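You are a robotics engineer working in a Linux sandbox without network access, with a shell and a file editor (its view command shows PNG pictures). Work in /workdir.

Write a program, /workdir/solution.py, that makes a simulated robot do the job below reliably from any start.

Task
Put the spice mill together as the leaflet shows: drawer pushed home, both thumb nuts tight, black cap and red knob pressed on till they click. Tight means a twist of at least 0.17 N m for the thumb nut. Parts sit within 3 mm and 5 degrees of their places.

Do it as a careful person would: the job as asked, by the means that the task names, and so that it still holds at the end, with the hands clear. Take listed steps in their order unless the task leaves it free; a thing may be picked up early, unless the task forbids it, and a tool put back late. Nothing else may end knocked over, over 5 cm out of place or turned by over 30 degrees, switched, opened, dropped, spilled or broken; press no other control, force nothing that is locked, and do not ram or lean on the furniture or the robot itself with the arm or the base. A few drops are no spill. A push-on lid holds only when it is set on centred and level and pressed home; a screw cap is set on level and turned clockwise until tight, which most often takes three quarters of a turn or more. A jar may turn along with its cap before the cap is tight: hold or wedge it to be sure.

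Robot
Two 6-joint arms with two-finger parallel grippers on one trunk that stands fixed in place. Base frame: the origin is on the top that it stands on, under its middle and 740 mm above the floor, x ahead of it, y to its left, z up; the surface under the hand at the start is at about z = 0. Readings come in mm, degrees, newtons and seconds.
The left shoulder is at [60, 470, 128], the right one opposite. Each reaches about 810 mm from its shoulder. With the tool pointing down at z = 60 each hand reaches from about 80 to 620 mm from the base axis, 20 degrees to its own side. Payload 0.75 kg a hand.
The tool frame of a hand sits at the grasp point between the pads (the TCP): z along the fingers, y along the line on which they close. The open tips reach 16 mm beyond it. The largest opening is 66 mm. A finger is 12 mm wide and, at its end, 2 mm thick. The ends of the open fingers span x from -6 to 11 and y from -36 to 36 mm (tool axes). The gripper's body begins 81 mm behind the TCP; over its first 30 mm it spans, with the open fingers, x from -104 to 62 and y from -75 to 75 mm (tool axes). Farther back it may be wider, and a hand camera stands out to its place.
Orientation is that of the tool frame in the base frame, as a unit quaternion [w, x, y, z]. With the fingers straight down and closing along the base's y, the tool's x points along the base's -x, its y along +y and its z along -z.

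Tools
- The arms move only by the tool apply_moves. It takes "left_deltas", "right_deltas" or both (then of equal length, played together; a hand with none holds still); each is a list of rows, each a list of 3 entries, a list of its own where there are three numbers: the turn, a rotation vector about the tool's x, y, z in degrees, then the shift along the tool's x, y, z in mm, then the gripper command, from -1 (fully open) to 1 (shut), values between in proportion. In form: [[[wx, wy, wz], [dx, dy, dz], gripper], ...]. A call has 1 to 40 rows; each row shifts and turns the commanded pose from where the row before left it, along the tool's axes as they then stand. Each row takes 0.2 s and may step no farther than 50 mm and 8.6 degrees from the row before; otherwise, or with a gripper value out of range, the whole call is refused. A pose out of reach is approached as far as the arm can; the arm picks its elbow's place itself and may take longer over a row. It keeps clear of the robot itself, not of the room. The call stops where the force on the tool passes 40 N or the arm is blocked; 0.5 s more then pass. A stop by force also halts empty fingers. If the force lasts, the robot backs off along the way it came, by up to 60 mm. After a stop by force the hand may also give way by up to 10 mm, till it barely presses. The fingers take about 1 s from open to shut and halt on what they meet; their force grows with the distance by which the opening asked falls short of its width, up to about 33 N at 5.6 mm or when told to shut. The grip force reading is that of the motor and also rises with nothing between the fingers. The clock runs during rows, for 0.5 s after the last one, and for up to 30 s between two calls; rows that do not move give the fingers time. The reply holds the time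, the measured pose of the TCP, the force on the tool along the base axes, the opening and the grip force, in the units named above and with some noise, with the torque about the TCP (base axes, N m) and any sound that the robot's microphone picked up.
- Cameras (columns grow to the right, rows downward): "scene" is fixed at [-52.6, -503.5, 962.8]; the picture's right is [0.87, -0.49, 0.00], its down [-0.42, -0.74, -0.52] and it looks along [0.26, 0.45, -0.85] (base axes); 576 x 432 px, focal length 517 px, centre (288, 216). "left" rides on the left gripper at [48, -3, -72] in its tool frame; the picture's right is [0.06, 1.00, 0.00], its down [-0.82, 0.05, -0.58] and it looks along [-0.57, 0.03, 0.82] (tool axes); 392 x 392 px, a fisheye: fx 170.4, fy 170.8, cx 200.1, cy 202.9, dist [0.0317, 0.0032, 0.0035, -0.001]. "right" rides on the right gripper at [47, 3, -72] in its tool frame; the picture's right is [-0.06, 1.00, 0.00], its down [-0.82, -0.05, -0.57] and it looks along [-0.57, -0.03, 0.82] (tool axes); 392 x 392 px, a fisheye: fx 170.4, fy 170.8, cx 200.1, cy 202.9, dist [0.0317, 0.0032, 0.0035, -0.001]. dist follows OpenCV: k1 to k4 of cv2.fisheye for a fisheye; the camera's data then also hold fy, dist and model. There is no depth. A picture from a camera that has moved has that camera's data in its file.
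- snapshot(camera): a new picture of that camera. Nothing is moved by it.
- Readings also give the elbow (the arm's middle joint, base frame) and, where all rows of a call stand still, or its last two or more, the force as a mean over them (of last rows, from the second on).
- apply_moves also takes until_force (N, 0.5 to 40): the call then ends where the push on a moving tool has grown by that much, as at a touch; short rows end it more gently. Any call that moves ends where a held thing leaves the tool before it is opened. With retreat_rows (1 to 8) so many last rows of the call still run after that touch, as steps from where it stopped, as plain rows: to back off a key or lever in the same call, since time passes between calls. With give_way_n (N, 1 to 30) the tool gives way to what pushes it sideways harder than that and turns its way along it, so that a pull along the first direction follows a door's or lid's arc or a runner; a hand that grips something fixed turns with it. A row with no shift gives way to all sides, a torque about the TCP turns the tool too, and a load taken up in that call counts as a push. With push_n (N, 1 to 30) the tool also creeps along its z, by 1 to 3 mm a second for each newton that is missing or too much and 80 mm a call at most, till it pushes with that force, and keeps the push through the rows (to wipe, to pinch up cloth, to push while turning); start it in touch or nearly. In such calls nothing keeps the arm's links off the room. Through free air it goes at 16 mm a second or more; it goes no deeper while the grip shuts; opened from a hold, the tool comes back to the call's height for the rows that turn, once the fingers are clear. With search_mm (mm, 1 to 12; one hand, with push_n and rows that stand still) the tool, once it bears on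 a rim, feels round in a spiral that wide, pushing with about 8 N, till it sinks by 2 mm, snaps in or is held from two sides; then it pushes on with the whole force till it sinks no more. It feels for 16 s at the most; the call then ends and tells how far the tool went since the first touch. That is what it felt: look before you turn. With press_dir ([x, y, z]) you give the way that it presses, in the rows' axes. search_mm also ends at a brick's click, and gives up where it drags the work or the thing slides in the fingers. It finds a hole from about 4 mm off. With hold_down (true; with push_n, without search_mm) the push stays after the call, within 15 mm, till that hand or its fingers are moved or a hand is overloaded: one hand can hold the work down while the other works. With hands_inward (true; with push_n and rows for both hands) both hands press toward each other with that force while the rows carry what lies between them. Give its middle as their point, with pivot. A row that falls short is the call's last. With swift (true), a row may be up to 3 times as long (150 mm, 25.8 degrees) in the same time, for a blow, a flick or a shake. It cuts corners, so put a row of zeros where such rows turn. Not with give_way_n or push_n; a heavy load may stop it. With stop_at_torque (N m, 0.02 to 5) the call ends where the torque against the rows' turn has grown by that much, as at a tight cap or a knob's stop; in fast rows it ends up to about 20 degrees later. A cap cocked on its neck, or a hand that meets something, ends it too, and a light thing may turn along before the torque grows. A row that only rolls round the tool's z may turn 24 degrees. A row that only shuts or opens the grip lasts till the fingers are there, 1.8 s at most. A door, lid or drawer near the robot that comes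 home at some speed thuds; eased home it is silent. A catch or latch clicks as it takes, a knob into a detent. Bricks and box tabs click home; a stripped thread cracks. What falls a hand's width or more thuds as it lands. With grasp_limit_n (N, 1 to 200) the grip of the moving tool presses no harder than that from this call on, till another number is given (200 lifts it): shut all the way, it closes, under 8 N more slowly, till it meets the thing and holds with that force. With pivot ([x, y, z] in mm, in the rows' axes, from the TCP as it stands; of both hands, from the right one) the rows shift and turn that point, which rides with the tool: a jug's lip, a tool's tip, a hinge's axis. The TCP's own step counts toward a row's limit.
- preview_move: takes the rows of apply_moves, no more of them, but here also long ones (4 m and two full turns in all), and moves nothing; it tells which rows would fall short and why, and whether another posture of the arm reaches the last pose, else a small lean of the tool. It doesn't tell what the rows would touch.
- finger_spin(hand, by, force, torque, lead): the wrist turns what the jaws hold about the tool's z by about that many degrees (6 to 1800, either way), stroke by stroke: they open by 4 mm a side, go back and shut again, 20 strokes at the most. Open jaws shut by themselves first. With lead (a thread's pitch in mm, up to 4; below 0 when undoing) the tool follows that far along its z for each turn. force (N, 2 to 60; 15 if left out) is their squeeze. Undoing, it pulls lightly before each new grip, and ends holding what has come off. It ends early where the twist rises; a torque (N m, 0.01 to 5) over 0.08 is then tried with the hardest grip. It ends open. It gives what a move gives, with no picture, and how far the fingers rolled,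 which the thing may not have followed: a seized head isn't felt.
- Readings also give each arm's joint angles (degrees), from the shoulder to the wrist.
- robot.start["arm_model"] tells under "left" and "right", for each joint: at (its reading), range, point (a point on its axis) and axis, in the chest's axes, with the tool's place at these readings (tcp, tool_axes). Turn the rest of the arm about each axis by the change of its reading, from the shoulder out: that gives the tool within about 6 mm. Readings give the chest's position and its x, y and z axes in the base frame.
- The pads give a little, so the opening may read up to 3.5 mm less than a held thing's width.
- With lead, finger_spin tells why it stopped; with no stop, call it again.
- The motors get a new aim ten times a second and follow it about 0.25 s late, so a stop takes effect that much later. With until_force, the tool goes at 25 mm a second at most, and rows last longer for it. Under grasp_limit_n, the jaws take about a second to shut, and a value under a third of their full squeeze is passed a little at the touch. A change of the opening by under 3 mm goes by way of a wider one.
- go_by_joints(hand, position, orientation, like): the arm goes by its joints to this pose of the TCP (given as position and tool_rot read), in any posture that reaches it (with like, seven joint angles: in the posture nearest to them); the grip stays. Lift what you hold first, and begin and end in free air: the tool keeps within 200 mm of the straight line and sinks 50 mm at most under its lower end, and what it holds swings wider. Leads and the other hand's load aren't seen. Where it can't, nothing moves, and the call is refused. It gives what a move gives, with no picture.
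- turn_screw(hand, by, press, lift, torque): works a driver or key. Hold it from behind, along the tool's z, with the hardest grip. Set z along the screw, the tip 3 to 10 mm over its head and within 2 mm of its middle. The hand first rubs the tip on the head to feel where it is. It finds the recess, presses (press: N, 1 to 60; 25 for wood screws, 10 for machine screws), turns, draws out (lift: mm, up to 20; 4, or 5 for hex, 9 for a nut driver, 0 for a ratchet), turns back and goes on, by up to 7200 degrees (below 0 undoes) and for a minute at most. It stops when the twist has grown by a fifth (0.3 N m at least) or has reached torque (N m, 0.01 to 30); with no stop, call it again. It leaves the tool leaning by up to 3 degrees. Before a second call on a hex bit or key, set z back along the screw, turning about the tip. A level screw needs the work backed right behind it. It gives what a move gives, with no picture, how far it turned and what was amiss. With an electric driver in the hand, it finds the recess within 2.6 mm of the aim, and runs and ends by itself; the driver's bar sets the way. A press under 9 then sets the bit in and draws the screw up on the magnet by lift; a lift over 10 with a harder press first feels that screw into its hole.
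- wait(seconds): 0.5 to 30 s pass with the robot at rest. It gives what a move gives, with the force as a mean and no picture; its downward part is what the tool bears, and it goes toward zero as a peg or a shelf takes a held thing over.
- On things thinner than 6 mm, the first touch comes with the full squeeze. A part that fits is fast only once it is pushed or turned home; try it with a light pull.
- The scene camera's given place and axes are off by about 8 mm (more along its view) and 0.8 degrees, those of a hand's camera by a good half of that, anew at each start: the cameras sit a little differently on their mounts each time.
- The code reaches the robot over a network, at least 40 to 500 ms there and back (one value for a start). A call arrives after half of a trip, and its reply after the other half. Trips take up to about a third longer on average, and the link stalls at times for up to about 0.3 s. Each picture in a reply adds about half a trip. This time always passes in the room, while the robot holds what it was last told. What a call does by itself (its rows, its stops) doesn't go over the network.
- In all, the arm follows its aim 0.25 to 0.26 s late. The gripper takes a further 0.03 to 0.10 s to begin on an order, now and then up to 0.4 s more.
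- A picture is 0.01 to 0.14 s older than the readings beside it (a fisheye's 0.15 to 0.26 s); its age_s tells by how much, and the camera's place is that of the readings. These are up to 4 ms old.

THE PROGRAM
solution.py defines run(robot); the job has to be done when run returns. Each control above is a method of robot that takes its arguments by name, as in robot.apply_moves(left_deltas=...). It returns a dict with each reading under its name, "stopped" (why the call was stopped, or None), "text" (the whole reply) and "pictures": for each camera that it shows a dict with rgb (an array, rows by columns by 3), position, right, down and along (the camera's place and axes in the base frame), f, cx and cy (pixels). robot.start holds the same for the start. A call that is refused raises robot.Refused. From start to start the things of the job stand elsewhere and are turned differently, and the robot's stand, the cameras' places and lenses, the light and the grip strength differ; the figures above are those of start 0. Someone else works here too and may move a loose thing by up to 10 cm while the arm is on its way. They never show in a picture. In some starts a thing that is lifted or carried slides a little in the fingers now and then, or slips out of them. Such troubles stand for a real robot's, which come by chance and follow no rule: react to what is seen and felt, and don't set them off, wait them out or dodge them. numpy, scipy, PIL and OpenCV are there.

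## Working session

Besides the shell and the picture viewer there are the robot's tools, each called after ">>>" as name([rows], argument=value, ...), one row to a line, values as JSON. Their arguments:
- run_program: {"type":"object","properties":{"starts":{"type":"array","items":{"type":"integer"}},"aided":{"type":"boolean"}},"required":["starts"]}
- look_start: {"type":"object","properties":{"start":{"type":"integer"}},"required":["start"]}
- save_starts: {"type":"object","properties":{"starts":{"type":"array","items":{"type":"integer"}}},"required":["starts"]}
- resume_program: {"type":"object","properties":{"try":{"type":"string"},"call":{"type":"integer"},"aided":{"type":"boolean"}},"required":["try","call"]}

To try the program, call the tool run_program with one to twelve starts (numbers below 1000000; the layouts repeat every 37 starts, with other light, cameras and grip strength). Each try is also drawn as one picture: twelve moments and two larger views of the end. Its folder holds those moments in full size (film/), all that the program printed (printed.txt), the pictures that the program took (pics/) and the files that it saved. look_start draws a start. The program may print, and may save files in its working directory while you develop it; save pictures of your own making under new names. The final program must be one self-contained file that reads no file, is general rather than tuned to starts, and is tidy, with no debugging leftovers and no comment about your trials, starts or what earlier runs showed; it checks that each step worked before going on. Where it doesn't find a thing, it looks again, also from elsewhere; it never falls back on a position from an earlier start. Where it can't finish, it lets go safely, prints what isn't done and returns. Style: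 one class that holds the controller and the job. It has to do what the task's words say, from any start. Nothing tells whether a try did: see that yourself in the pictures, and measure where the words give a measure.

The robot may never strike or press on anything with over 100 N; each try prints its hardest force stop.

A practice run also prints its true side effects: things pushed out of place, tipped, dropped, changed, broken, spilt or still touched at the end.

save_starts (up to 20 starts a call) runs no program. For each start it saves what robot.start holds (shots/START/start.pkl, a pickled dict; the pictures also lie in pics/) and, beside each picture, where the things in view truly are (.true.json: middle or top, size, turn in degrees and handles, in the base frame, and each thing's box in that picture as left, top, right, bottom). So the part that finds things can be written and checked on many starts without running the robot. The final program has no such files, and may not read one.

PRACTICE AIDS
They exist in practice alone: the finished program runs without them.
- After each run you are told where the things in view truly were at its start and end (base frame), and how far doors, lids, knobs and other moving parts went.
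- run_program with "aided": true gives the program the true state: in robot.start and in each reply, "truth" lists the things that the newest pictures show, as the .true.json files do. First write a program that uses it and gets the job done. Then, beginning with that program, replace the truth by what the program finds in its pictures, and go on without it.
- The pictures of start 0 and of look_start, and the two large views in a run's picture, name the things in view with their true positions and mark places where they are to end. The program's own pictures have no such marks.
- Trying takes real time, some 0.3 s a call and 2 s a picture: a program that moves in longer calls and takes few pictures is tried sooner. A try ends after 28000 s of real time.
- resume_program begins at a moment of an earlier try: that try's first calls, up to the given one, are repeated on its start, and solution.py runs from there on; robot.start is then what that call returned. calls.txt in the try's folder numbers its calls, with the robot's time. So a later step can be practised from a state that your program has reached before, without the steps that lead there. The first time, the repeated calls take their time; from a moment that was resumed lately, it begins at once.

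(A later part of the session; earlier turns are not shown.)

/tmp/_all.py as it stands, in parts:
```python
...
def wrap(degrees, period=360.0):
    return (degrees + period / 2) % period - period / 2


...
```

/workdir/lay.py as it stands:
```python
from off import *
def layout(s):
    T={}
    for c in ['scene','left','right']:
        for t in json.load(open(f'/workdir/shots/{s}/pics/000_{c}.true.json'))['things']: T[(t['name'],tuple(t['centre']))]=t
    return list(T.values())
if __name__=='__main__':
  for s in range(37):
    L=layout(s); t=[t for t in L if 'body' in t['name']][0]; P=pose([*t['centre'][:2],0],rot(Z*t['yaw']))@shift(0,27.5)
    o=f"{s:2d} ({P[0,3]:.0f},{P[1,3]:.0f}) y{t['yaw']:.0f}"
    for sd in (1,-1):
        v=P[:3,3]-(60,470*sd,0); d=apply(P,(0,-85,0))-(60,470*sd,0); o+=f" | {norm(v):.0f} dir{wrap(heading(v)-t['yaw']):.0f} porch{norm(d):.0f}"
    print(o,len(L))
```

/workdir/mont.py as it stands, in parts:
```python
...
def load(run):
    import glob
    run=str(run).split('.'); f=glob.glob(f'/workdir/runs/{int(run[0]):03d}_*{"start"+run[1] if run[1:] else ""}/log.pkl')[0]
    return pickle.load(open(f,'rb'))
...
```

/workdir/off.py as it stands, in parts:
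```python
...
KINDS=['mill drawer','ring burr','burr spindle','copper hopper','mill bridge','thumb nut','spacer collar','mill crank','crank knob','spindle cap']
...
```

```bash
cd /workdir && cat src/i_find.py src/j_plan.py src/k_pick.py
```

```text
    # ------------------------------------------------------------ finding the parts

    def floor_at(self, points):
        """The height of the table, a board or the mill's plate under the points."""
        floor = np.zeros(np.shape(points)[:-1])
        for name in ('works board', 'crank board', 'mill'):
            thing = self.fixtures[name]
            slab = thing.form.solids[0]
            flat = apply(inv(thing.place), np.multiply(points, (1, 1, 0)) + Z * 5)
            floor = np.where(depth_in(slab, flat) > 0, slab.high[2], floor)
        return floor

    def in_leaflet(self, points):
        inside = apply(inv(self.fixtures['leaflet'].place), points)
        return (inside[..., 1] > -10) & (np.abs(inside[..., 0]) < LEAFLET.high[0] + 10)

    def spots(self, views):
        """Points over the table round which the pictures' edges run in many directions."""
        points = GROUND + (self.floor_at(GROUND) + 12)[..., None] * Z
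        mill = inv(self.fixtures['mill'].place)
        total, weights = 0.0, 1e-9
        for view in views:
            strength = view.tensor[..., 2] / (view.tensor[..., 2] + 4.0) * view.free
            busy = cv2.GaussianBlur(strength, (0, 0), 3.5) - norm(edge_field(view, 3.5), axis=2)
            inside = apply(inv(view.camera), points).astype(np.float32)
            pixels, distance = project(view.lens, inside), norm(inside, axis=-1)
            weight = sample(view.free, pixels) * (200 / distance) ** 6 * (distance < 420)
            weight[weight > 0] *= ~hidden_by(MILL_BULK, apply(mill, points[weight > 0]),
                                             (mill @ view.camera)[:3, 3])
            total, weights = total + sample(busy, pixels) * weight, weights + weight
        busy = cv2.GaussianBlur(total / weights, (0, 0), 1.2)
        busy[self.in_leaflet(points)] = 0
        for foot, radius in [((0, 0), 70)] + [(arm.shoulder[:2], 115) for arm in self.arms]:
            busy[norm(points[..., :2] - foot, axis=-1) < radius] = 0
        peaks = (busy == cv2.dilate(busy, np.ones((7, 7)))) & (busy > 0.25)
        bonus = np.minimum(0.6 * busy[peaks] - 0.33, 0)
        return sorted(zip(points[peaks], bonus), key=lambda spot: -spot[1])

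    def resting(self, form, point, rotation):
        """The shape with this rotation, set down with its middle over the point."""
        place = pose(point, rotation) @ shift(*-form.middle)
        return shift(z=self.floor_at(point) - apply(place, form.points)[:, 2].min()) @ place

    def stances(self, part, point, tilts):
        """The ways in which a part may stand or lie round a point."""
        step, period = 12 if part.form.reach > 45 else 18, part.period or 1
        return [self.resting(part.form, point, rot(Z * yaw) @ rot(Y * tilt) @ rot(Z * roll))
                for tilt in tilts for roll in range(0, period if tilt % 180 else 1, 90)
                for yaw in range(0, 360 if tilt % 180 else period, step)]

    def merit(self, views, part, score, place):
        """A fit's score, less what its colour and its whereabouts speak against it."""
        points = apply(place, part.form.points)
        height = (points[:, 2] - self.floor_at(points)).min()
        tone = np.median(self.tones(views, apply(place, part.form.core), 4), axis=0)
        slack = norm(views[-1].camera[:3, 3] - points[0]) / 30 + 9 * (part.holder is not None)
        return (score - 0.015 * min(off_colour(part, tone), 25)
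                - 0.3 * self.in_leaflet(points).any() - 0.008 * max(abs(height) - slack, 0))

    def polish(self, views, part, place):
        """Fits a rough place of a part to pictures, each of which may be a little off."""
        form, count = part.form, len(views)
        place, _ = self.home_in(views, form, place, np.array([2, 2, 2, 8, 8, 6]), 1.6, 300)
        backs = [inv(view.camera) for view in views]

        def layout(x):
            slips = [(0, 0)] + list(x[6:].reshape(-1, 2))
            return [shift(*slip) @ back @ nudge(place, x[:6], form.middle)
                    for slip, back in zip(slips, backs)]

        items = [(view, form, self.covers(view.camera)) for view in views]
        x = fit_edges(items, layout, (4, 4, 2, 8, 8, 8) + (2, 2) * (count - 1),
                      (2.5, 2, 1.5, 1.2)).x
        score = np.mean([evidence(view, form, seen, covers)
                         for (view, _, covers), seen in zip(items, layout(x))])
        place = nudge(place, x[:6], form.middle)
        return self.merit(views, part, score, place), place

    def is_taken(self, point, part):
        """Whether another part is known to lie at this point."""
        for other in self.parts:
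            if other is not part and other.place is not None:
                inside = apply(inv(other.place), point)
                if np.all((inside > other.form.low - 6) & (inside < other.form.high + 6)):
                    return True
        return False

    def search(self, part, views, spots, tilts):
        """Places near the spots that look like the part, the best first."""
        form, rough = part.form, []
        patch = np.stack(np.meshgrid(*[np.arange(-12, 13, 4)] * 2, [0]), -1).reshape(-1, 3)
        for spot, bonus in spots:
            near = self.nearest_views(views, spot, 3)
            if (near and not self.is_taken(spot, part)
                    and off_colour(part, self.tones(near, spot + patch, 4)).min() < 4):
                found = self.scan(near[:2], form, self.stances(part, spot, tilts),
                                  *((40, 4) if form.reach > 40 else (15, 3)))
                rough += [(self.merit(near, part, score, place) + bonus, bonus, place, near)
                          for score, place in found[:2]]
        rough.sort(key=lambda lead: -lead[0])
        leads = []
        for _, bonus, place, near in rough[:10]:
            merit, place = self.polish(near, part, place)
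            if not self.is_taken(apply(place, form.middle), part):
                leads.append((merit + bonus, place))
        leads.sort(key=lambda lead: -lead[0])
        middles = [apply(place, form.middle) for _, place in leads]
        return [place for k, (merit, place) in enumerate(leads) if merit > -0.05
                and all(norm(middles[k] - other) > 25 for other in middles[:k])]

    def peer(self, point, distance, besides=None):
        """A view of a point from a hand that hovers over it; besides is a view to differ from."""
        tools = np.array([pose(point, hand_rotation(yaw, lean)) @ shift(z=-distance - more)
                          for more in (0, 35, 80) for lean in (0, 25) for yaw in range(0, 360, 30)])
        mill, options = inv(self.fixtures['mill'].place), []
        for arm in self.arms:
            costs = self.posture_costs(arm, tools, tools @ shift(z=-15), 66, room=15)
            for tool, cost in zip(tools, costs):
                eye = (tool @ arm.mount)[:3, 3]
                if np.isfinite(cost) and not hidden_by(MILL_BULK, apply(mill, [point]),
                                                       apply(mill, eye))[0]:
                    cost += norm(eye - point) / 40 + norm(self.joints_for(arm, tool) - arm.q) / 150
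                    if besides is not None:
                        cost += 9 * (arm is not besides.arm) - norm(eye - besides.camera[:3, 3]) / 35
                    options.append((cost, arm, tool))
        if not options:
            raise Trouble('no hand can look there')
        _, arm, tool = min(options, key=lambda option: option[0])
        self.take_turn(arm)
        self.set_opening(arm, 66)
        self.travel(arm, tool)
        return self.look(arm)

    def recognise(self, part, views, lead, reach):
        """How the part lies near a lead, judged from close views; with the merit."""
        form, point = part.form, apply(lead, part.form.middle)
        best = self.polish(views, part, lead)
        for tilt in range(0, 181, 30):
            if tilt == 0 or best[0] < 0.2 or not part.period:
                found = self.scan(views, form, self.stances(part, point, [tilt]), reach, 3)
                best = max([best] + [self.polish(views, part, place) for _, place in found[:2]],
                           key=lambda entry: entry[0])
        merit, place = best
        if (form is SPACER or form is BRIDGE) and tilt_of(place) > 90:
            place = place @ turn(180 * X, form.middle)
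        return merit, place

    def confirm(self, part, lead):
        """Looks at a lead from two sides; if the part is there, notes how it lies."""
        part.place, form = lead, part.form
        above = apply(lead, form.points)[:, 2].max() - apply(lead, form.middle)[2]
        views = [self.peer(apply(lead, form.middle), above + 58)]
        merit, place = self.recognise(part, views, lead, 18)
        self.note('first', merit, part, place)
        if merit > 0.06:
            views.append(self.peer(apply(place, form.middle), above + 30, views[0]))
            merit, place = self.recognise(part, views, place, 6)
            self.note('second', merit, part, place)
        found = merit > (0.1 if form is SPINDLE else 0.17) and not self.is_taken(apply(place, form.middle), part)
        part.place = place if found else None
        return found

    def leads_in(self, views, part, tilts=(0, 90, 180)):
        return self.search(part, views, self.spots(views), tilts)

    def locate(self, part, leads):
        """Finds the part: at one of the leads, else round about, else anywhere on the table."""
        if any(self.confirm(part, lead) for lead in leads[:3]):
            return
        if leads:
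            point = apply(leads[0], part.form.middle) * (1, 1, 0)
            views = [self.peer(point, 170)]
            views.append(self.peer(point, 170, views[0]))
            if any(self.confirm(part, lead) for lead in self.leads_in(views, part)[:2]):
                return
        views = [view for arm in self.arms for view in self.look_around(arm)]
        if not any(self.confirm(part, lead) for lead in self.leads_in(views, part)[:4]):
            raise Trouble('the %s is nowhere to be seen' % part.name)

    def find_parts(self):
        """Picks the parts out of the survey, the large ones first, and looks at each closely."""
        spots, leads = self.spots(self.views), []
        for part in sorted(self.parts, key=lambda part: (part.holder is None, -part.form.reach)):
            if part.holder is None:
                found = self.search(part, self.views, spots, (0,) if part.period else (0, 80))
            else:
                found = [self.fixtures['works board'].place @ part.holder]
            part.place = found[0] if found else None
            leads.append((part, found))
        leads.sort(key=lambda entry: -entry[1][0][1, 3] if entry[1] else np.inf)
        for part, found in leads:
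            self.locate(part, found)

    # ------------------------------------------------------------ choosing a grasp

    def posture_costs(self, arm, tools, backs, width, but=(), room=0.2):
        """How awkward and how tight each pose of the tool is, with the way back from it."""
        costs, rows, joints = np.full(len(tools), np.inf), [], []
        for row in np.flatnonzero(tools[:, 2, 2] < -0.6):
            near = self.joints_for(arm, tools[row], 3.0)
            far = None if near is None else self.joints_for(arm, backs[row], 3.0)
            if far is not None and np.abs(far - near).max() < 60:
                rows.append(row)
                joints.append([near, (2 * near + far) / 3, far])
        if rows:
            q = np.array(joints)
            gaps = self.clearance(arm, q.reshape(-1, 6), width, but).reshape(-1, 3).min(1)
            awkward = (np.maximum(q[..., 2] - 135, 0) / 12 + np.maximum(q[..., 4] - 108, 0) / 8
                       + np.maximum(25 - q[..., 4], 0) / 8 + np.maximum(35 - q[..., 2], 0) / 8
                       + np.maximum(np.abs(q[..., 5]) - 140, 0) / 20) ** 2
            tight = 0.5 * np.maximum(3.5 - gaps, 0) ** 2 + 0.05 * np.maximum(12 - gaps, 0)
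            costs[rows] = np.where(gaps > room, awkward.max(1) + tight, np.inf)
        return costs + (np.degrees(np.arccos(np.clip(-tools[:, 2, 2], -1, 1))) / 25) ** 2

    @staticmethod
    def grasps(part, leans):
        """Poses of the tool in the part's frame."""
        return np.array([pose(part.grip, hand_rotation(yaw, lean)) @ shift(-PAD_X, 0, -PAD_Z)
                         for lean in leans
                         for yaw in range(part.grip_yaw, part.grip_yaw + 360, part.grip_step)])

    def pick_costs(self, arm, part, place, grasps):
        tools = place @ grasps
        kept, part.place = part.place, place
        costs = self.posture_costs(arm, tools, tools @ shift(z=-APPROACH), opening_for(part))
        part.place = kept
        return costs + (tools[:, 2, 1] / 0.25) ** 2

    def put_costs(self, arm, part, goals, entries, grasps):
        """For each goal of the part and each grasp; entries are where the part comes from."""
        tools, backs = ((np.array(a)[:, None] @ grasps).reshape(-1, 4, 4) for a in (goals, entries))
        _, first, index = np.unique(np.round(tools.reshape(-1, 16) + 0.00123, 2), axis=0,
                                    return_index=True, return_inverse=True)
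        costs = self.posture_costs(arm, tools[first], backs[first], part.width + 7, [part])
        return costs[index].reshape(len(goals), -1)

    def seat_goals(self, part):
        """The ways that the part may sit on the mill, and where each one is entered."""
        mill = self.fixtures['mill'].place
        if part.form is DRAWER:
            return ([mill @ part.seat @ shift(y=-DRAWER_LEFT_OUT)],
                    [mill @ part.seat @ shift(0, -DRAWER_ENTRY, 6)])
        goals = [mill @ part.seat @ turn(Z * yaw) for yaw in range(0, 360, part.period or 15)]
        return goals, [goal @ shift(z=part.stops[0] + 12) for goal in goals]

    def best_move(self, part, place, goals, entries, leans, arms=None):
        """The cheapest arm, grasp and goal for taking the part from a place to one of the goals."""
        best = Record(cost=np.inf)
        for arm in arms or self.arms:
            grasps = self.grasps(part, leans)
            picks = self.pick_costs(arm, part, place, grasps)
            grasps, picks = grasps[np.isfinite(picks)], picks[np.isfinite(picks)]
            if len(picks):
                costs = self.put_costs(arm, part, goals, entries, grasps) + picks
                goal, grasp = np.unravel_index(costs.argmin(), costs.shape)
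                if costs.min() < best.cost:
                    best = Record(cost=costs.min(), arm=arm, grasp=grasps[grasp], goal=goals[goal])
        return best

    # ------------------------------------------------------------ measuring close up

    def level(self, place):
        """The place with its tilt taken out."""
        return pose(place[:3, 3], rot(swing(place[:3, 2], Z)) @ place[:3, :3])

    def refit(self, part, views, spread, tilt):
        """Fits a part that lies on the table to pictures; says how well it fits."""
        form, place = part.form, part.place
        if spread > 2:
            sigma = np.array([spread, spread, 1.5, tilt, tilt, 4 * (part.period > 0)])
            place, _ = self.home_in(views, form, place, sigma, 1.0 + spread / 3)
        backs = [inv(view.camera) for view in views]
        start = np.r_[apply(place, form.middle) - apply(part.place, form.middle),
                      rotvec(place @ inv(part.place))]
        found = fit_edges([(view, form, self.covers(view.camera)) for view in views],
                          lambda x: [back @ nudge(part.place, x, form.middle) for back in backs],
                          (3 * spread, 3 * spread, 1.5, tilt, tilt, 10), (3, 2, 1.5, 1.2, 1.2), start)
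        part.place = nudge(part.place, found.x, form.middle)
        return found.score

    def fit_held(self, view, part, slack):
        """Measures how the part lies in the fingers; says how well it fits."""
        back, held = inv(view.arm.mount), part.held
        sigma = np.array([slack, 0.5, slack, 1.0, 1.5 * slack, 1.5])
        start = np.zeros(6)
        if slack > 1:
            seen = Record(**{**vars(view), 'camera': view.arm.mount})
            place, _ = self.home_in([seen], part.form, held, 0.7 * sigma, 2.5)
            start = np.r_[apply(place, part.grip) - apply(held, part.grip), rotvec(place @ inv(held))]
        found = fit_edges([(view, part.form, ())], lambda x: [back @ nudge(held, x, part.grip)],
                          sigma, (3, 2, 1.5, 1.2, 1.2), start)
        part.held = nudge(held, found.x, part.grip)
        return found.score

    def move_mill(self, place):
        self.fixtures['mill'].place = place
        for part in self.parts:
            if part.seated:
                part.place = place @ part.sits

    def fit_mill(self, view, slack):
        """Measures where the mill lies as seen from this hand; says how well it fits."""
        mill, back, held = self.fixtures['mill'], inv(view.camera), view.arm.holding
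        things = [(MILL, pose())] + [(p.form, p.sits) for p in self.parts if p.seated]
        top, start = np.array([0, 0, 110.0]), np.zeros(6)
        if slack > 3:
            place, _ = self.home_in([view], MILL, mill.place,
                                    slack * np.array([1, 1, .6, .15, .15, .2]), 1.5 + slack / 3, 700)
            start = np.r_[apply(place, top) - apply(mill.place, top), rotvec(place @ inv(mill.place))]
        covers = [(form, back @ nudge(mill.place, start, top) @ sits) for form, sits in things]
        if held is not None:
            covers.append((held.form, inv(view.arm.mount) @ held.held))
        found = fit_edges([(view, form, covers[:k] + covers[k + 1:])
                           for k, (form, _) in enumerate(things)],
                          lambda x: back @ nudge(mill.place, x, top) @ np.array([s for _, s in things]),
                          slack * np.array([2, 2, 2, .5, .5, .7]), (4, 3, 2, 1.5, 1.2, 1.2), start)
        self.move_mill(nudge(mill.place, found.x, top))
        return found.score

    # ------------------------------------------------------------ picking up

    def check_on(self, arm, part, spread):
        """Measures a part that the hand is closing in on."""
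        before = part.place
        score = self.refit(part, [self.look(arm)], spread, 1.0 if tilt_of(before) < 6 else 3.0)
        self.note('check', score, part)
        if score < (0.08 if part.form is SPINDLE else 0.12):
            part.place = before
            raise Trouble('the %s is no longer there' % part.name)

    def pick(self, arm, part, grasp):
        self.take_turn(arm)
        self.set_opening(arm, opening_for(part))
        self.travel(arm, part.place @ grasp @ shift(z=-APPROACH))
        self.check_on(arm, part, 5)
        for _ in range(3):
            tool = part.place @ grasp
            self.reach(arm, tool @ shift(z=-18), tool[:3, 2], 1.2)
            self.check_on(arm, part, 3)
            if norm(apply(inv(self.tool_at(arm)) @ part.place, part.grip)[:2] - (PAD_X, 0)) < 1.3:
                break
        self.go_on(arm, part.place @ grasp, until_force=12)
        self.check_on(arm, part, 2)
        held = inv(self.tool_at(arm)) @ part.place
        self.set_opening(arm, 0)
        self.note('shut', arm.width, part)
        if abs(arm.width - part.width) > 4:
            raise Trouble('the fingers missed the %s' % part.name)
        held[1, 3] -= apply(held, part.grip)[1]
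        part.held, part.place, arm.holding = held, None, part
        self.glide(arm, shift(z=30) @ self.tool_at(arm), 10)
        self.note('held', self.fit_held(self.look(arm), part, 2.0), part)

    def release(self, arm, part):
        self.set_opening(arm, part.width + 9)
        part.place, arm.holding = self.tool_at(arm) @ part.held, None
        return part.place
```

```bash
cd /workdir && cat src/l_fit.py src/m_screw.py src/x_log.py src/x5.py src/x6.py src/x8.py; cat sh.py sh2.py off.py
```

```text
    # ------------------------------------------------------------ fitting parts on

    def measure(self, arm, part, goal, slack=2.0):
        """Looks where the held part is; gives its pose against a goal in the mill's frame."""
        view = self.look(arm)
        a = self.fit_held(view, part, 1.0)
        b = self.fit_mill(view, slack)
        miss = inv(self.fixtures['mill'].place @ goal) @ self.tool_at(arm) @ part.held
        self.note('measure', (a, b, miss[:3, 3], rotvec(miss)), part)
        return miss

    def align(self, arm, part, goal, within=0.6, onward=-Z):
        """Brings the held part to a place given in the mill's frame, checking by eye."""
        mill = self.fixtures['mill']
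        for _ in range(3):
            self.reach(arm, mill.place @ goal @ inv(part.held), onward, 1.2, part.held[:3, 3])
            miss = self.measure(arm, part, goal)
            if norm(miss[:2, 3]) < within and norm(rotvec(miss)) < 1.8:
                return

    def lower(self, arm, part, goal):
        mill = self.fixtures['mill']
        for _ in range(3):
            self.go_on(arm, mill.place @ goal @ shift(z=-3) @ inv(part.held), until_force=7)
            miss = self.measure(arm, part, goal)
            if miss[2, 3] < 2:
                return
            self.send(arm, [pose()] * 2, push_n=8, search_mm=3,
                      press_dir=(-self.tool_at(arm)[2, :3]).tolist())
            arm.aim = arm.q
            if self.measure(arm, part, goal)[2, 3] < 2:
                return
        raise Trouble('the %s does not go down' % part.name)

    def bring(self, arm, part, goal):
        mill = self.fixtures['mill']
        self.travel(arm, mill.place @ goal @ shift(z=part.stops[0] + 14) @ inv(part.held))
        self.measure(arm, part, goal, 5)
        for stop in part.stops:
            self.align(arm, part, goal @ shift(z=stop + 3), 0.6 if part.width < 30 else 0.9)

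    def leave(self, arm, part):
        mill = self.fixtures['mill']
        part.sits, part.seated = inv(mill.place) @ self.release(arm, part), True
        self.glide(arm, shift(z=30) @ self.tool_at(arm), 10)
        self.fit_mill(self.look(arm), 3)
        self.note('left', part.sits[:3, 3], part)

    # ------------------------------------------------------------ tightening the nuts

    def spin_stance(self, part):
        """The arm, and its pose in the mill's frame, for turning a nut with the last joint alone."""
        mill = self.fixtures['mill'].place
        point = apply(mill @ part.seat, 12 * Z)
        stances = [(yaw, lean) for lean in range(0, 17, 2) for yaw in range(0, 360, 10)]
        tools = np.array([pose(point, hand_rotation(*stance)) @ shift(-1, 0, -10.5)
                          for stance in stances])
        options = []
        for arm in self.arms:
            costs = self.posture_costs(arm, tools, tools @ shift(z=-RUN_UP), NUT_GAP, [part])
            for cost, tool, (_, lean) in zip(costs, tools, stances):
                if np.isfinite(cost):
                    roll = self.joints_for(arm, tool)[5]
                    options.append((cost + (lean / 5) ** 2 + (roll / 40) ** 2, arm, tool))
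        if not options:
            raise Trouble('no hand can turn the %s' % part.name)
        _, arm, tool = min(options, key=lambda option: option[0])
        return arm, inv(mill) @ tool

    def straddle(self, arm, stance):
        """Brings the open fingers down round a nut, checking by eye."""
        mill = self.fixtures['mill']
        for _ in range(3):
            self.reach(arm, mill.place @ stance @ shift(z=-17), -Z, 1.0)
            self.fit_mill(self.look(arm), 2)
            miss = (inv(self.tool_at(arm)) @ mill.place @ stance)[:3, 3]
            self.note('straddle', miss)
            if norm(miss[:2]) < 1.2:
                break
        if self.go_on(arm, mill.place @ stance, until_force=12)['stopped']:
            raise Trouble('the fingers came down on the nut')
        self.fit_mill(self.look(arm), 2)
        self.note('straddled', (inv(self.tool_at(arm)) @ mill.place @ stance)[:3, 3])

    @staticmethod
    def rolls(degrees, most):
        count = int(np.ceil(abs(degrees) / most))
        return [turn(Z * degrees / count)] * count


import time,pickle,os,glob,copy
np.set_printoptions(precision=2,suppress=True,linewidth=200)
class Logger:
    def __init__(s,robot):
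        s.r=robot; s.start=robot.start; s.Refused=robot.Refused; s.calls=[]; s.log=[]; s.last=robot.start; s.tag=''; s.notes=[]; s.truth=robot.start.get('truth'); s.base=0; s.f=open('notes.txt','w')
    def __getattr__(s,name):
        def call(**kw):
            t=time.time(); r=getattr(s.r,name)(**kw)
            lean={k:v for k,v in r.items() if k not in('pictures','truth')}
            s.calls.append((name,kw,lean,time.time()-t,s.tag))
            if name=='snapshot':
                s.log.append(dict(cam=kw['camera'],tag=s.tag,pic=r['pictures'][kw['camera']],truth=r.get('truth'),read={k:v for k,v in s.last.items() if k not in('pictures','truth')},call=len(s.calls)))
                s.truth=r.get('truth')
            elif 't' in r:
                s.last=r
                opts={k:v for k,v in kw.items() if 'deltas' not in k}
                if r.get('stopped') or set(opts)-{'grasp_limit_n'} or 'sound' in r['text'].lower() or 'heard' in r['text'].lower():
                    s.say('   call',s.base+len(s.calls),name,opts,'STOP',r.get('stopped'),'|',' / '.join(l for l in r['text'].split('\n') if not l.startswith(('left_','right_','chest','t:'))))
            return r
        return call
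    def say(s,*a): print(*a,file=s.f,flush=True)
    def save(s): pickle.dump(dict(log=s.log,calls=s.calls,start=dict(s.start),notes=s.notes,base=s.base),open('log.pkl','wb'))
TRUE={'drawer':'mill drawer','ring burr':'ring burr','spindle':'burr spindle','hopper':'copper hopper','bridge':'mill bridge','thumb nut':'thumb nut','spacer':'spacer collar','crank':'mill crank','red knob':'crank knob','black cap':'spindle cap'}
FORMS={k:v for k,v in globals().items() if isinstance(v,Record) and hasattr(v,'solids')}
class P(pickle.Pickler):
    def persistent_id(s,o):
        if isinstance(o,Logger): return 'robot'
        if isinstance(o,Record):
            for k,v in FORMS.items():
                if v is o: return k
class U(pickle.Unpickler):
    def persistent_load(s,k): return s.robot if k=='robot' else FORMS[k]
def rel_truth(truth,name):
    if not truth: return ''
    mill=[t for t in truth if 'body' in t['name']]
    if not mill: return ''
    M=pose([*mill[0]['centre'][:2],0],rot(Z*mill[0]['yaw']))@shift(0,27.5)
    return ' '.join(f"true{apply(inv(M),t['centre']).round(1)} y{wrap(t['yaw']-mill[0]['yaw']):.0f} t{t['tilt']}" for t in truth if t['name']==TRUE[name] and norm(apply(inv(M),t['centre'])[:2])<170)
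def off_truth(truth,part):
    ts=[t for t in truth or [] if t['name']==TRUE[part.name]]
    if not ts: return ''
    c=apply(part.place,part.form.middle); t=min(ts,key=lambda t:norm(c-t['centre']))
    return f" err{(c-t['centre']).round()} T{t['tilt']}"+(f" y{wrap(heading(part.place[:3,0])-t['yaw'],part.period):.0f}" if part.period else '')
class Dev(MillAssembler):
    def note(s,what,value,part=None,place=None):
        if place is not None:
            kept,part.place=part.place,place; s.note(what,value,part); part.place=kept; return
        lg=s.robot; f=lambda v: ' '.join(map(f,v)) if isinstance(v,tuple) else ('%.2f'%v if isinstance(v,float) else str(v))
        o=f'{lg.base+len(lg.calls)} p{len(lg.log)-1} {lg.last["t"]:.0f}s {part.name if part else ""} {what} {f(value)}'
        if part is not None:
            if part.place is not None and not part.seated and part.held is None: o+=f' @{apply(part.place,part.form.middle).round(1)} t{tilt_of(part.place):.1f}'+off_truth(lg.truth,part)
            elif part.held is not None and part.place is None: o+=f' held{apply(part.held,part.grip).round(1)} ax{np.degrees(part.held[:2,2]).round(1)} '+rel_truth(lg.truth,part.name)
            else: o+=' '+rel_truth(lg.truth,part.name)
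        lg.say(o)
        if lg.log:
            arm=s.arms[lg.log[-1]['cam']=='right']
            if lg.log[-1]['call']==len(lg.calls):
                cam=s.tool_at(arm)@arm.mount; key=lambda form:[k for k,v in FORMS.items() if v is form][0]
                lg.log[-1]['shapes']=[(key(t.form),inv(cam)@t.place) for t in s.parts+[s.fixtures['mill']] if t.place is not None]+([(key(arm.holding.form),inv(arm.mount)@arm.holding.held)] if arm.holding else [])
                lg.log[-1].update(mount=arm.mount,camera=cam,tag=what)
    def checkpoint(s,name):
        views,s.views=s.views,[]
        with open(f'ck_{name}.pkl','wb') as f: P(f).dump((vars(s),s.robot.base+len(s.robot.calls)))
        s.views=views; s.robot.say('CHECKPOINT',name,s.robot.base+len(s.robot.calls))
    @classmethod
    def restore(cls,lg,run,name):
        with open(glob.glob(f'/workdir/runs/{run}/ck_{name}.pkl')[0],'rb') as f: u=U(f); u.robot=lg; d,lg.base=u.load()
        m=cls.__new__(cls); vars(m).update(d)
        for p,q in zip(m.parts,part_list()): vars(p).update({k:v for k,v in vars(q).items() if k not in('place','held','seated')})
        return m
    def true_parts(s,truth):
        for name,tn in TRUE.items():
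            ts=[t for t in truth if t['name']==tn]
            for part,t in zip([p for p in s.parts if p.name==name],ts):
                part.place=pose(t['centre'],rot(Z*t['yaw']))@shift(*-part.form.middle)
    def get(s,part):
        for k in range(3):
            mv=s.best_move(part,part.place,*s.seat_goals(part),LEANS); s.note('plan',(mv.cost,mv.arm.name,np.degrees(np.arcsin(-mv.grasp[2,0]))))
            goal=inv(s.fixtures['mill'].place)@mv.goal
            try: s.pick(mv.arm,part,mv.grasp); return mv.arm,goal
            except Trouble as t: s.robot.say(t); s.set_opening(mv.arm,opening_for(part)); s.locate(part,[part.place])
def guarded(f):
    def run(robot):
        import traceback
        lg=Logger(robot)
        try: f(lg)
        except Exception: lg.say(traceback.format_exc()[-700:])
        finally: lg.save()
    return run


def run(robot):
    lg=Logger(robot); t0=time.time(); m=MillAssembler(lg)
    try:
        for arm in m.arms: m.stand(arm,*PARK)
        for arm in m.arms:
            lg.tag='fing'; m.set_opening(arm,20); m.look(arm); m.set_opening(arm,66); lg.tag='survey'
            for p in SURVEY:
                m.stand(arm,*p); m.look(arm)
                T=pose((p[0],p[1]*arm.side,p[2]),hand_rotation(p[3]*arm.side,p[4])); lg.notes.append((arm.name,arm.q,m.joints_for(arm,T),arm.aim))
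            m.stand(arm,*PARK)
        lg.tag='scene'; lg.snapshot(camera='scene')
    finally: lg.notes.append((t0,time.time())); lg.save()


@guarded
def run(lg):
    m=Dev.restore(lg,'023_start0','5e'); arm=m.arms[0]; part=m.parts[5]; mill=m.fixtures['mill']
    def say(k,r): lg.say(k,r['t'],arm.q,arm.width,arm.force,arm.torque)
    for k in range(6):
        r=m.send(arm,[0]+m.rolls(150,22),stop_at_torque=0.12); say(k,r)
        if r['stopped']: break
        m.send(arm,[NUT_GAP]+m.rolls(-150,24))
    m.look(arm); lg.say(rel_truth(lg.truth,part.name))
    say('open',m.send(arm,[NUT_GAP,pose(),pose()])); say('back',m.send(arm,m.rolls(-30-arm.q[5],24)))
    m.look(arm); lg.say(rel_truth(lg.truth,part.name)); m.checkpoint('5f')
    say('shut',m.send(arm,[0,pose(),pose()],grasp_limit_n=200))
    for k in range(12):
        r=m.send(arm,m.rolls(2.5,3)+[pose()]*3); say(k,r); m.look(arm); lg.say(rel_truth(lg.truth,part.name),[t['yaw'] for t in lg.truth if 'body' in t['name']])
        if arm.torque[2]>0.5: break


@guarded
def run(lg):
    m=Dev(lg); m.survey(); m.find_parts(); m.checkpoint('0')
"""sh.py RUN idxs [size] [cols] [crop] : logged pictures with the fitted outlines"""
from off import *
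d=load(sys.argv[1]); idx=eval(sys.argv[2]); size=int(sys.argv[3]) if sys.argv[3:] else 500; cols=int(sys.argv[4]) if sys.argv[4:] else 3
crop=eval(sys.argv[5]) if sys.argv[5:] else (60,50,340,330); ims=[]
for i in idx:
    l=d['log'][i]; v=prepare(l['pic'])
    sh=[(globals()[k],p) for k,p in l.get('shapes',[]) if norm(p[:3,3])<330 and p[2,3]>0] if not sys.argv[6:] else []
    im=draw(v,sh,crop=crop,size=size); cv2.putText(im,f"{i} {l['tag']}",(3,14),0,.5,(0,255,255)); ims.append(im)
mont(ims,cols)
"""sh2.py size cols half run.start:idx ... : crops round the part nearest the picture's middle, raw and overlaid"""
from off import *
size,cols,h=map(int,sys.argv[1:4]); ims=[]; C={}
for a in sys.argv[4:]:
    r,i=a.split(':'); d=C.get(r) or load(r); C[r]=d; l=d['log'][int(i)]; v=prepare(l['pic'])
    sh=[(globals()[k],p) for k,p in l.get('shapes',[]) if p[2,3]>0]
    f,p=min(sh,key=lambda e:norm(project(v.lens,apply(e[1],e[0].middle))-(200,160))); u=np.clip(project(v.lens,apply(p,f.middle)).astype(int),h,391-h)
    for s in ([],[(f,p)]):
        im=draw(v,s,crop=(u[0]-h,u[1]-h,u[0]+h,u[1]+h),size=size); cv2.putText(im,a,(3,14),0,.5,(0,255,255)); ims.append(im)
mont(ims,cols)
"""offline replay helpers"""
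import glob,pickle,sys,time,json
from mont import mont,load
src=''.join(open(f).read() for f in sorted(glob.glob('/workdir/src/[a-w]_*.py')))
open('/tmp/_all.py','w').write(src); exec(compile(src,'/tmp/_all.py','exec'))
np.set_printoptions(precision=2,suppress=True,linewidth=200)
class Replay:
    def __init__(s,d): s.start=d['start']; s.d=d
    def snapshot(s,camera): return {'pictures':{camera:s.l['pic']}}
def view_of(m,l):
    arm=m.arms[l['cam']=='right']; m.read(arm,l['read']); m.robot.l=l; v=m.look(arm); v.l=l; v.tag=l['tag']; return v
def offline(run):
    d=load(run); m=MillAssembler(Replay(d)); m.d=d
    for arm in m.arms:
        vs=[]
        for p,w in [(d['start']['pictures'][arm.name],d['start'][arm.name+'_width'])]+[(l['pic'],l['read'][arm.name+'_width']) for l in d['log'] if l['cam']==arm.name and l['tag']=='fing']:
            v=prepare(p); v.width=w; vs.append(v)
        arm.mount,sc=find_mount(vs,arm.mount)
    m.views=[view_of(m,l) for l in d['log'] if l['tag']=='survey']
    T={}
    for t in d['start']['truth']+[t for l in d['log'] if l['tag']=='survey' for t in l['truth'] or []]: T[t['name'],round(t['centre'][0]/30) if t['name']=='thumb nut' else 0,round(t['centre'][1]/30) if t['name']=='thumb nut' else 0]=t
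    m.truth=list(T.values()); return m
def true_place(m,name):
    t=[t for t in m.truth if t['name']==name][0]; P=pose([*t['centre'][:2],0],rot(Z*t['yaw']))
    return P@shift(0,27.5) if 'body' in name else P
def draw(view,shapes,sc=4,crop=None,pad=8,size=None):
    pts=[project(view.lens,apply(pl,visible_edges(view,f,pl,[(a,b) for a,b in shapes if b is not pl])[0])) for f,pl in shapes]
    if crop is None:
        a=np.vstack(pts) if sum(map(len,pts)) else np.array([[0,0],[391,391.]]); lo=np.maximum(a.min(0)-pad,0).astype(int); hi=np.minimum(a.max(0)+pad,view.rgb.shape[1::-1]).astype(int); crop=(*lo,*hi)
    if size: sc=size/max(crop[2]-crop[0],crop[3]-crop[1])
    im=(view.rgb[crop[1]:crop[3],crop[0]:crop[2],::-1]**.8*255).astype(np.uint8); im=cv2.resize(im,None,fx=sc,fy=sc,interpolation=cv2.INTER_CUBIC)
    for k,p in enumerate(pts):
        for u in (p-crop[:2]+0.5)*sc-0.5: cv2.circle(im,(int(u[0]*16),int(u[1]*16)),12,[(0,255,0),(255,255,0),(255,0,255),(0,255,255)][k%4],-1,cv2.LINE_AA,4)
    return im
STARTS=(2,5,9,10,13,15,19,23,25,26,27,32)
FIX={'mill':MILL,'works board':WORKS_BOARD,'crank board':CRANK_BOARD,'leaflet':LEAFLET}
def calibrated(s):
    m=offline(f'9.{s}'); arms,fx=pickle.load(open(f'/tmp/cal{s}.pkl','rb'))
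    for a,(o,b,g,mt) in zip(m.arms,arms): a.offsets,a.base,a.grey,a.mount=o,b,g,mt
    m.fixtures={n:Record(name=n,form=FIX[n],place=p) for n,p in fx.items()}
    for v in m.views: v.camera=m.tool_at(v.arm,v.q)@v.arm.mount
    return m
KINDS=['mill drawer','ring burr','burr spindle','copper hopper','mill bridge','thumb nut','spacer collar','mill crank','crank knob','spindle cap']
exec(open('/workdir/src/x_log.py').read().replace("open('notes.txt','w')","None"))
def restored(run,name,logrun=None):
    d=load(logrun or int(run[:3])); m=Dev.restore(Replay(d),run,name); m.d=d; return m
def logged_view(m,i):
    l=m.d['log'][i]; arm=m.arms[l['cam']=='right']; m.read(arm,l['read']); m.robot.l=l; v=m.look(arm); v.l=l; return v
```

View /workdir/start0/pics/000_scene.png

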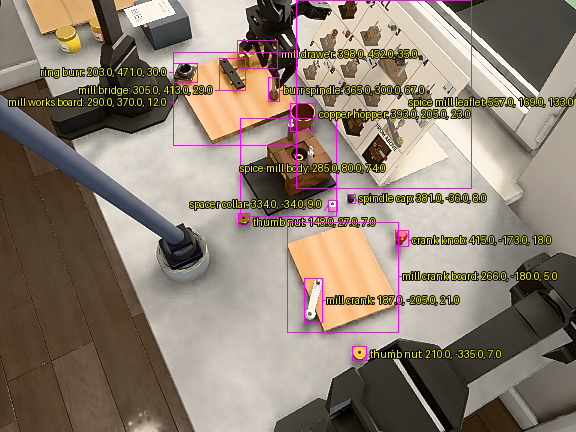

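```bash
cd /workdir && ls -t v | head -50; ls runs | tr '\n' ' '; cat z.py mont.py pl.py; ls runs/024_start0; cat runs/024_start0/notes.txt | cut -c1-220 | tail -32
```

```text
a.png
b.png
c.png
m2.png
m1.png
m0.png
003_start4 004_start0 005_start0 006_start1 007_start14 007_start28 008_start0 008_start1 008_start2 008_start3 008_start4 008_start5 008_start6 008_start7 009_start10 009_start13 009_start15 009_start19 009_start2 009_start23 009_start25 009_start26 009_start27 009_start32 009_start5 009_start9 010_start0 011_start0 012_start14 012_start28 012_start7 013_start0 014_start0 015_start0 016_start0 017_start0 018_start0 019_start0 020_start10 020_start13 020_start14 020_start19 020_start2 020_start23 020_start25 020_start5 021_start0 022_start0 023_start0 024_start0 import sys
from mont import *
# z.py cols size run:idx:x:y:half ...
ims=[];C={}
for a in sys.argv[3:]:
    r,i,x,y,h=a.split(':'); x,y,h=int(x),int(y),int(h)
    d=C.setdefault(r,None) or load(r); C[r]=d
    im=cv2.copyMakeBorder(d['log'][int(i)]['pic']['rgb'][:,:,::-1],200,200,200,200,0)[y+200-h:y+200+h,x+200-h:x+200+h]
    im=(255*(im/255.)**0.7).astype(np.uint8)
    im=cv2.resize(im,(int(sys.argv[2]),)*2,interpolation=cv2.INTER_CUBIC); cv2.putText(im,a,(3,14),0,.5,(0,255,255)); ims.append(im)
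mont(ims,int(sys.argv[1]))
import sys,pickle,cv2,numpy as np
def load(run):
    import glob
    run=str(run).split('.'); f=glob.glob(f'/workdir/runs/{int(run[0]):03d}_*{"start"+run[1] if run[1:] else ""}/log.pkl')[0]
    return pickle.load(open(f,'rb'))
def mont(ims,cols,out='v/a.png'):
    h=max(i.shape[0] for i in ims); w=max(i.shape[1] for i in ims)
    ims=[cv2.copyMakeBorder(i,0,h-i.shape[0],0,w-i.shape[1],cv2.BORDER_CONSTANT) for i in ims]
    while len(ims)%cols: ims.append(np.zeros_like(ims[0]))
    cv2.imwrite('/workdir/'+out,np.vstack([np.hstack(ims[i:i+cols]) for i in range(0,len(ims),cols)]))
if __name__=='__main__':
    d=load(sys.argv[1]); idx=eval(sys.argv[2]); sc=float(sys.argv[3]); cols=int(sys.argv[4])
    crop=eval(sys.argv[5]) if len(sys.argv)>5 else None
    ims=[]
    for i in idx:
        im=d['log'][i]['pic']['rgb'][:,:,::-1]
        if crop: im=im[crop[1]:crop[3],crop[0]:crop[2]]
        im=cv2.resize(im,None,fx=sc,fy=sc,interpolation=cv2.INTER_CUBIC)
        cv2.putText(im,f"{i} {d['log'][i]['tag']}",(3,14),0,0.5,(0,255,255),1); ims.append(im)
    mont(ims,cols)
from lay import *
class R: start=pickle.load(open('shots/0/start.pkl','rb'))
def world(s):
    m=Dev(R); L=layout(s); m.truth=L; m.true_parts(L)
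    NAMES={'mill':'spice mill body','works board':'mill works board','crank board':'mill crank board','leaflet':'spice mill leaflet'}
    m.fixtures={n:Record(name=n,form=FIX[n],place=true_place(m,t)) for n,t in NAMES.items()}
    m.fixtures['leaflet'].place=m.fixtures['leaflet'].place@shift(y=-94)@turn(-X*27); return m
if __name__=='__main__':
  for s in map(int,sys.argv[1:]):
    m=world(s); o=f'{s}:'; t=time.time()
    for p in m.parts:
        if p.place is None: o+=' ?'; continue
        mv=m.best_move(p,p.place,*m.seat_goals(p),LEANS)
        o+=f' {p.name[:3]} '+(f'{mv.arm.name[0]}{mv.cost:.1f}/{np.degrees(np.arcsin(-mv.grasp[2,0])):.0f}' if np.isfinite(mv.cost) else '--')
        p.seated=True; p.sits=p.seat; m.move_mill(m.fixtures['mill'].place)
    print(o,'%.1fs'%(time.time()-t))
calls.txt
ck_5f.pkl
film
film.png
log.pkl
notes.txt
pics
printed.txt
solution.py
   call 241 apply_moves {'stop_at_torque': 0.12} STOP stopped in row 4 (left hand): the torque grew by the amount asked; the commanded pose is now the measured one | left joints allow a turn about the tool's z of: [190.0
0 368.4 [-53.21  16.01  82.9    0.02  84.9  -23.26] 23.3 [-2.   1.7  0.3] [-0.08 -0.16 -0.08]
true[-42.   -0.5 142. ] y-88 t0
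open 369.9 [-52.98  16.03  82.87   0.09  85.04 -23.19] 33.3 [-0.6  1.9 -0.5] [ 0.15  0.02 -0.01]
back 370.7 [-53.09  16.01  82.9    0.12  84.75 -30.23] 33.3 [-0.9  1.8 -0.6] [ 0.02 -0.09 -0.03]
true[-42.   -0.5 142. ] y-88 t0
CHECKPOINT 5f 245
shut 372.3 [-53.2   16.01  82.89   0.02  84.69 -30.43] 22.3 [ 0.1 -0.5 -0.6] [-0.12  0.02  0.02]
0 373.7 [-53.2   16.    82.9    0.03  84.68 -29.41] 22.3 [ 0.9 -1.6  1.3] [0.06 0.09 0.27]
true[-42.   -0.5 142. ] y-89 t0 [-90.0]
1 375.2 [-53.18  16.01  82.89  -0.01  84.69 -27.01] 22.3 [ 1.2 -2.1  2.6] [0.11 0.02 0.28]
true[-42.   -0.5 142. ] y-91 t0 [-90.0]
2 376.7 [-53.17  15.98  82.93  -0.02  84.64 -24.78] 22.3 [ 1.7 -1.4  2.3] [0.13 0.03 0.33]
true[-42.   -0.5 142. ] y-93 t0 [-90.0]
3 378.3 [-53.18  15.97  82.94   0.06  84.64 -22.67] 22.3 [ 0.6 -1.8  1.3] [0.12 0.05 0.33]
true[-42.   -0.5 142. ] y-95 t0 [-90.0]
4 379.8 [-53.19  15.97  83.     0.1   84.64 -20.41] 22.3 [ 0.5 -1.2  1.8] [ 0.05 -0.05  0.39]
true[-42.   -0.5 142. ] y-98 t0 [-90.0]
5 381.3 [-53.19  15.98  82.98   0.1   84.69 -17.85] 22.4 [ 0.2 -0.1 -0.2] [-0.13  0.07  0.41]
true[-42.   -0.5 142. ] y-99 t0 [-90.0]
6 382.8 [-53.18  16.03  82.9    0.08  84.86 -15.2 ] 22.9 [-2.8  2.4 -0.6] [-0.14 -0.03  0.39]
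true[-42.   -0.5 142. ] y-100 t0 [-90.0]
7 384.4 [-53.19  15.99  82.9    0.12  84.9  -12.81] 22.5 [-2.8  2.8 -0.4] [-0.2  -0.09  0.34]
true[-42.   -0.5 142. ] y-100 t0 [-90.0]
8 385.9 [-53.08  15.98  82.96  -0.12  85.04 -10.04] 22.6 [-0.6  0.9  1.3] [ 0.04 -0.11  0.35]
true[-42.   -0.5 142. ] y-101 t0 [-90.0]
9 387.4 [-53.08  15.98  83.    -0.06  85.09  -7.93] 22.8 [-0.9 -0.2  4.1] [0.05 0.25 0.4 ]
true[-42.   -0.5 142. ] y-101 t0 [-90.0]
10 388.9 [-53.11  15.94  82.97   0.14  85.23  -5.15] 22.8 [-1.8  2.   3. ] [-0.03  0.2   0.35]
true[-42.   -0.5 142. ] y-102 t0 [-90.0]
11 390.4 [-53.08  15.92  82.99   0.1   85.29  -2.99] 22.6 [-0.8  0.5  5.7] [0.23 0.06 0.43]
true[-42.   -0.5 142. ] y-103 t0 [-90.0]
```

```bash
cd /workdir && for r in 003_start4 004_start0 005_start0 006_start1; do python3 -c "
import pickle,glob
try:
    d=pickle.load(open('runs/$r/log.pkl','rb')); print('$r',[(i,l['tag']) for i,l in enumerate(d['log'])][:60])
except Exception as e: print(e)
"; done | cut -c1-900
```

```text
[Errno 2] No such file or directory: 'runs/003_start4/log.pkl'
[Errno 2] No such file or directory: 'runs/004_start0/log.pkl'
005_start0 [(0, 'leaf'), (1, 'leaf'), (2, 'leaf'), (3, 'leaf'), (4, 'leaf'), (5, 'leaf'), (6, 'mill'), (7, 'mill'), (8, 'mill'), (9, 'mill'), (10, 'mill'), (11, 'mill'), (12, 'mill'), (13, 'millfront'), (14, 'millfront'), (15, 'copper hopper'), (16, 'copper hopper'), (17, 'mill bridge'), (18, 'mill bridge'), (19, 'mill bridge'), (20, 'ring burr'), (21, 'ring burr'), (22, 'ring burr'), (23, 'mill drawer'), (24, 'mill drawer'), (25, 'mill drawer'), (26, 'spindle'), (27, 'spindle'), (28, 'spindle'), (29, 'thumb nut'), (30, 'thumb nut'), (31, 'mill crank'), (32, 'mill crank'), (33, 'mill crank'), (34, 'crank knob'), (35, 'crank knob'), (36, 'spindle cap'), (37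, 'spindle cap'), (38, 'spacer collar'), (39, 'spacer collar')]
006_start1 [(0, 'fing'), (1, 'fing'), (2, 'fing'), (3, 'fing'), (4, 'fing'), (5, 'fing'), (6, 'fing'), (7, 'fing'), (8, 'fing'), (9, 'fing'), (10, 'fing'), (11, 'fing'), (12, 'mill'), (13, 'mill'), (14, 'mill'), (15, 'mill'), (16, 'mill'), (17, 'mill'), (18, 'mill'), (19, 'mill'), (20, 'mill'), (21, 'mill'), (22, 'mill'), (23, 'mill'), (24, 'mill'), (25, 'millin'), (26, 'millfront'), (27, 'leaf'), (28, 'leaf'), (29, 'leaf'), (30, 'leaf'), (31, 'leaf'), (32, 'leaf')]
```

```bash
cd /workdir && python3 mont.py 5 "[3,4,5]" 1.5 3
```

```text
(no output)
```

View /workdir/v/a.png

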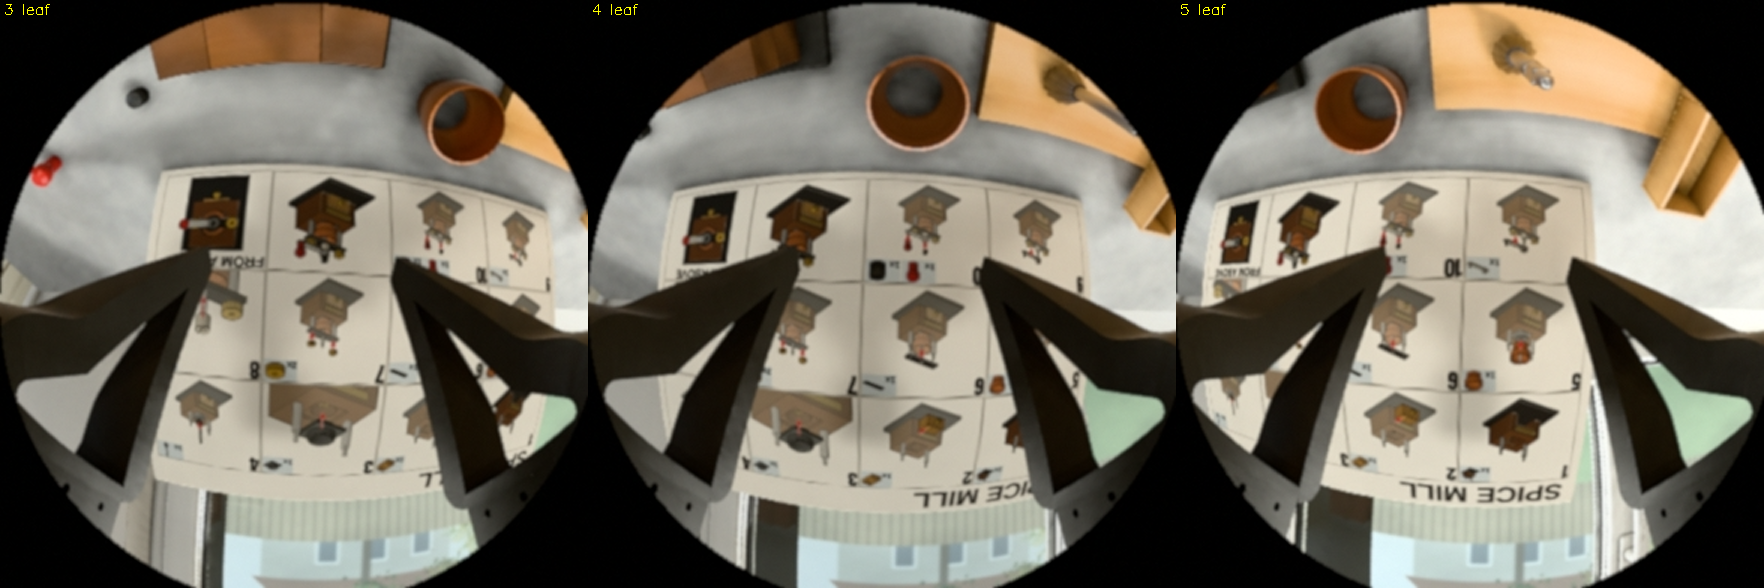

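```bash
cd /workdir && grep -h "spindle" runs/016_start0/notes.txt runs/017_start0/notes.txt | grep true | cut -c1-200 | tail -8; python3 - <<'EOF'
import json,glob,pickle,numpy as np
from mont import load
d=load(24); print([ (t['name'],t['centre'],t['yaw'],t['tilt']) for t in d['log'][-1]['truth'] if 'spindle' in t['name'] or 'body' in t['name']])
from lay import *
for s in range(37):
    L=layout(s); g=lambda n:[t for t in L if t['name']==n]
    b=g('mill works board'); sp=g('burr spindle')
    o=f"{s}:"+(f" sp{wrap(sp[0]['yaw']-b[0]['yaw'],90):.0f}" if b and sp else '')
    o+=' '+' '.join(f"{t['name'].split()[-1]}:t{t['tilt']}z{t['centre'][2]:.0f}" for t in L if t['tilt']>3 and t['name'] in KINDS)
    print(o)
EOF
```

```text
90 p6 114s spindle measure 0.18 0.35 [-0.63  4.53 54.04] [ 0.83 -0.08  0.37] held[ 1.2  0.2 11.2] ax[0.4 0.3] true[  0.    0.5 174. ] y-3 t1
94 p7 120s spindle measure 0.18 0.37 [ 0.26 -4.28  0.23] [-2.99  0.14  0.15] held[ 1.1  0.2 10.4] ax[-2.7  0.3] true[  1.   -1.5 158. ] y-3 t1
96 p8 122s spindle measure 0.18 0.35 [ 0.19 -4.47  0.11] [-2.38  0.1   0.04] held[ 1.6  0.2 10.7] ax[-5.2  0.1] true[  0.   -0.5 158. ] y-3 t2
98 p9 124s spindle measure 0.18 0.36 [ 0.11 -4.36 -0.09] [-1.9  -0.46 -0.11] held[ 2.3  0.1 10.8] ax[-6.7  0.4] true[  0.    0.5 158. ] y-3 t4
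100 p10 126s spindle measure 0.17 0.41 [ 0.59  1.89 -0.76] [ 0.81 -0.11 -0.36] held[ 1.2  0.3 10.2] ax[-6.   0.3] true[  1.   -1.5 118. ] y-7 t1
103 p11 130s spindle left [ 0.81  2.31 55.67] true[  0.   -0.5 117. ] y-7 t0
[('spice mill body', [285.0, 80.0, 74.0], -90.0, 0), ('burr spindle', [312.0, 80.0, 117.0], -95.0, 0), ('spindle cap', [381.0, -36.0, 8.0], -38.0, 0)]
0: sp0 
1: sp0 drawer:t18z26
2: sp0 drawer:t16z34 burr:t31z21 knob:t82z11
3: sp0 crank:t9z17
4: sp0 drawer:t13z26 burr:t15z17 crank:t9z17
5: sp0 hopper:t24z30 nut:t90z12
6: sp0 
7: sp0 drawer:t17z31 hopper:t24z30
8: sp0 drawer:t15z30
9: sp0 hopper:t78z26
10: sp0 drawer:t27z29 burr:t30z21 nut:t90z12
11: sp0 burr:t15z17
12: sp0 burr:t15z17
13: sp0 drawer:t18z33 burr:t15z17 hopper:t78z27 crank:t11z18
14: sp0 drawer:t10z28 nut:t64z12
15: sp0 drawer:t18z32 nut:t66z12
16: sp0 hopper:t78z27
17: sp0 
18: sp0 
19: sp0 drawer:t12z30 hopper:t23z30 nut:t180z7
20: sp0 burr:t15z17
21: sp0 drawer:t13z29 crank:t8z16
22: sp0 
23: sp0 drawer:t12z30 collar:t90z8
24: sp0 drawer:t14z28
25: sp0 drawer:t25z29 burr:t15z17 nut:t54z11
26: sp0 crank:t28z17
27: sp0 drawer:t20z27
28: sp0 burr:t15z17
29: sp0 drawer:t17z26
30: sp0 crank:t15z16
31: sp0 drawer:t12z29
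32: drawer:t20z27
33: sp0 drawer:t22z28
34: sp0 burr:t15z17
35: sp0 drawer:t16z31
36: sp0 nut:t60z12
```

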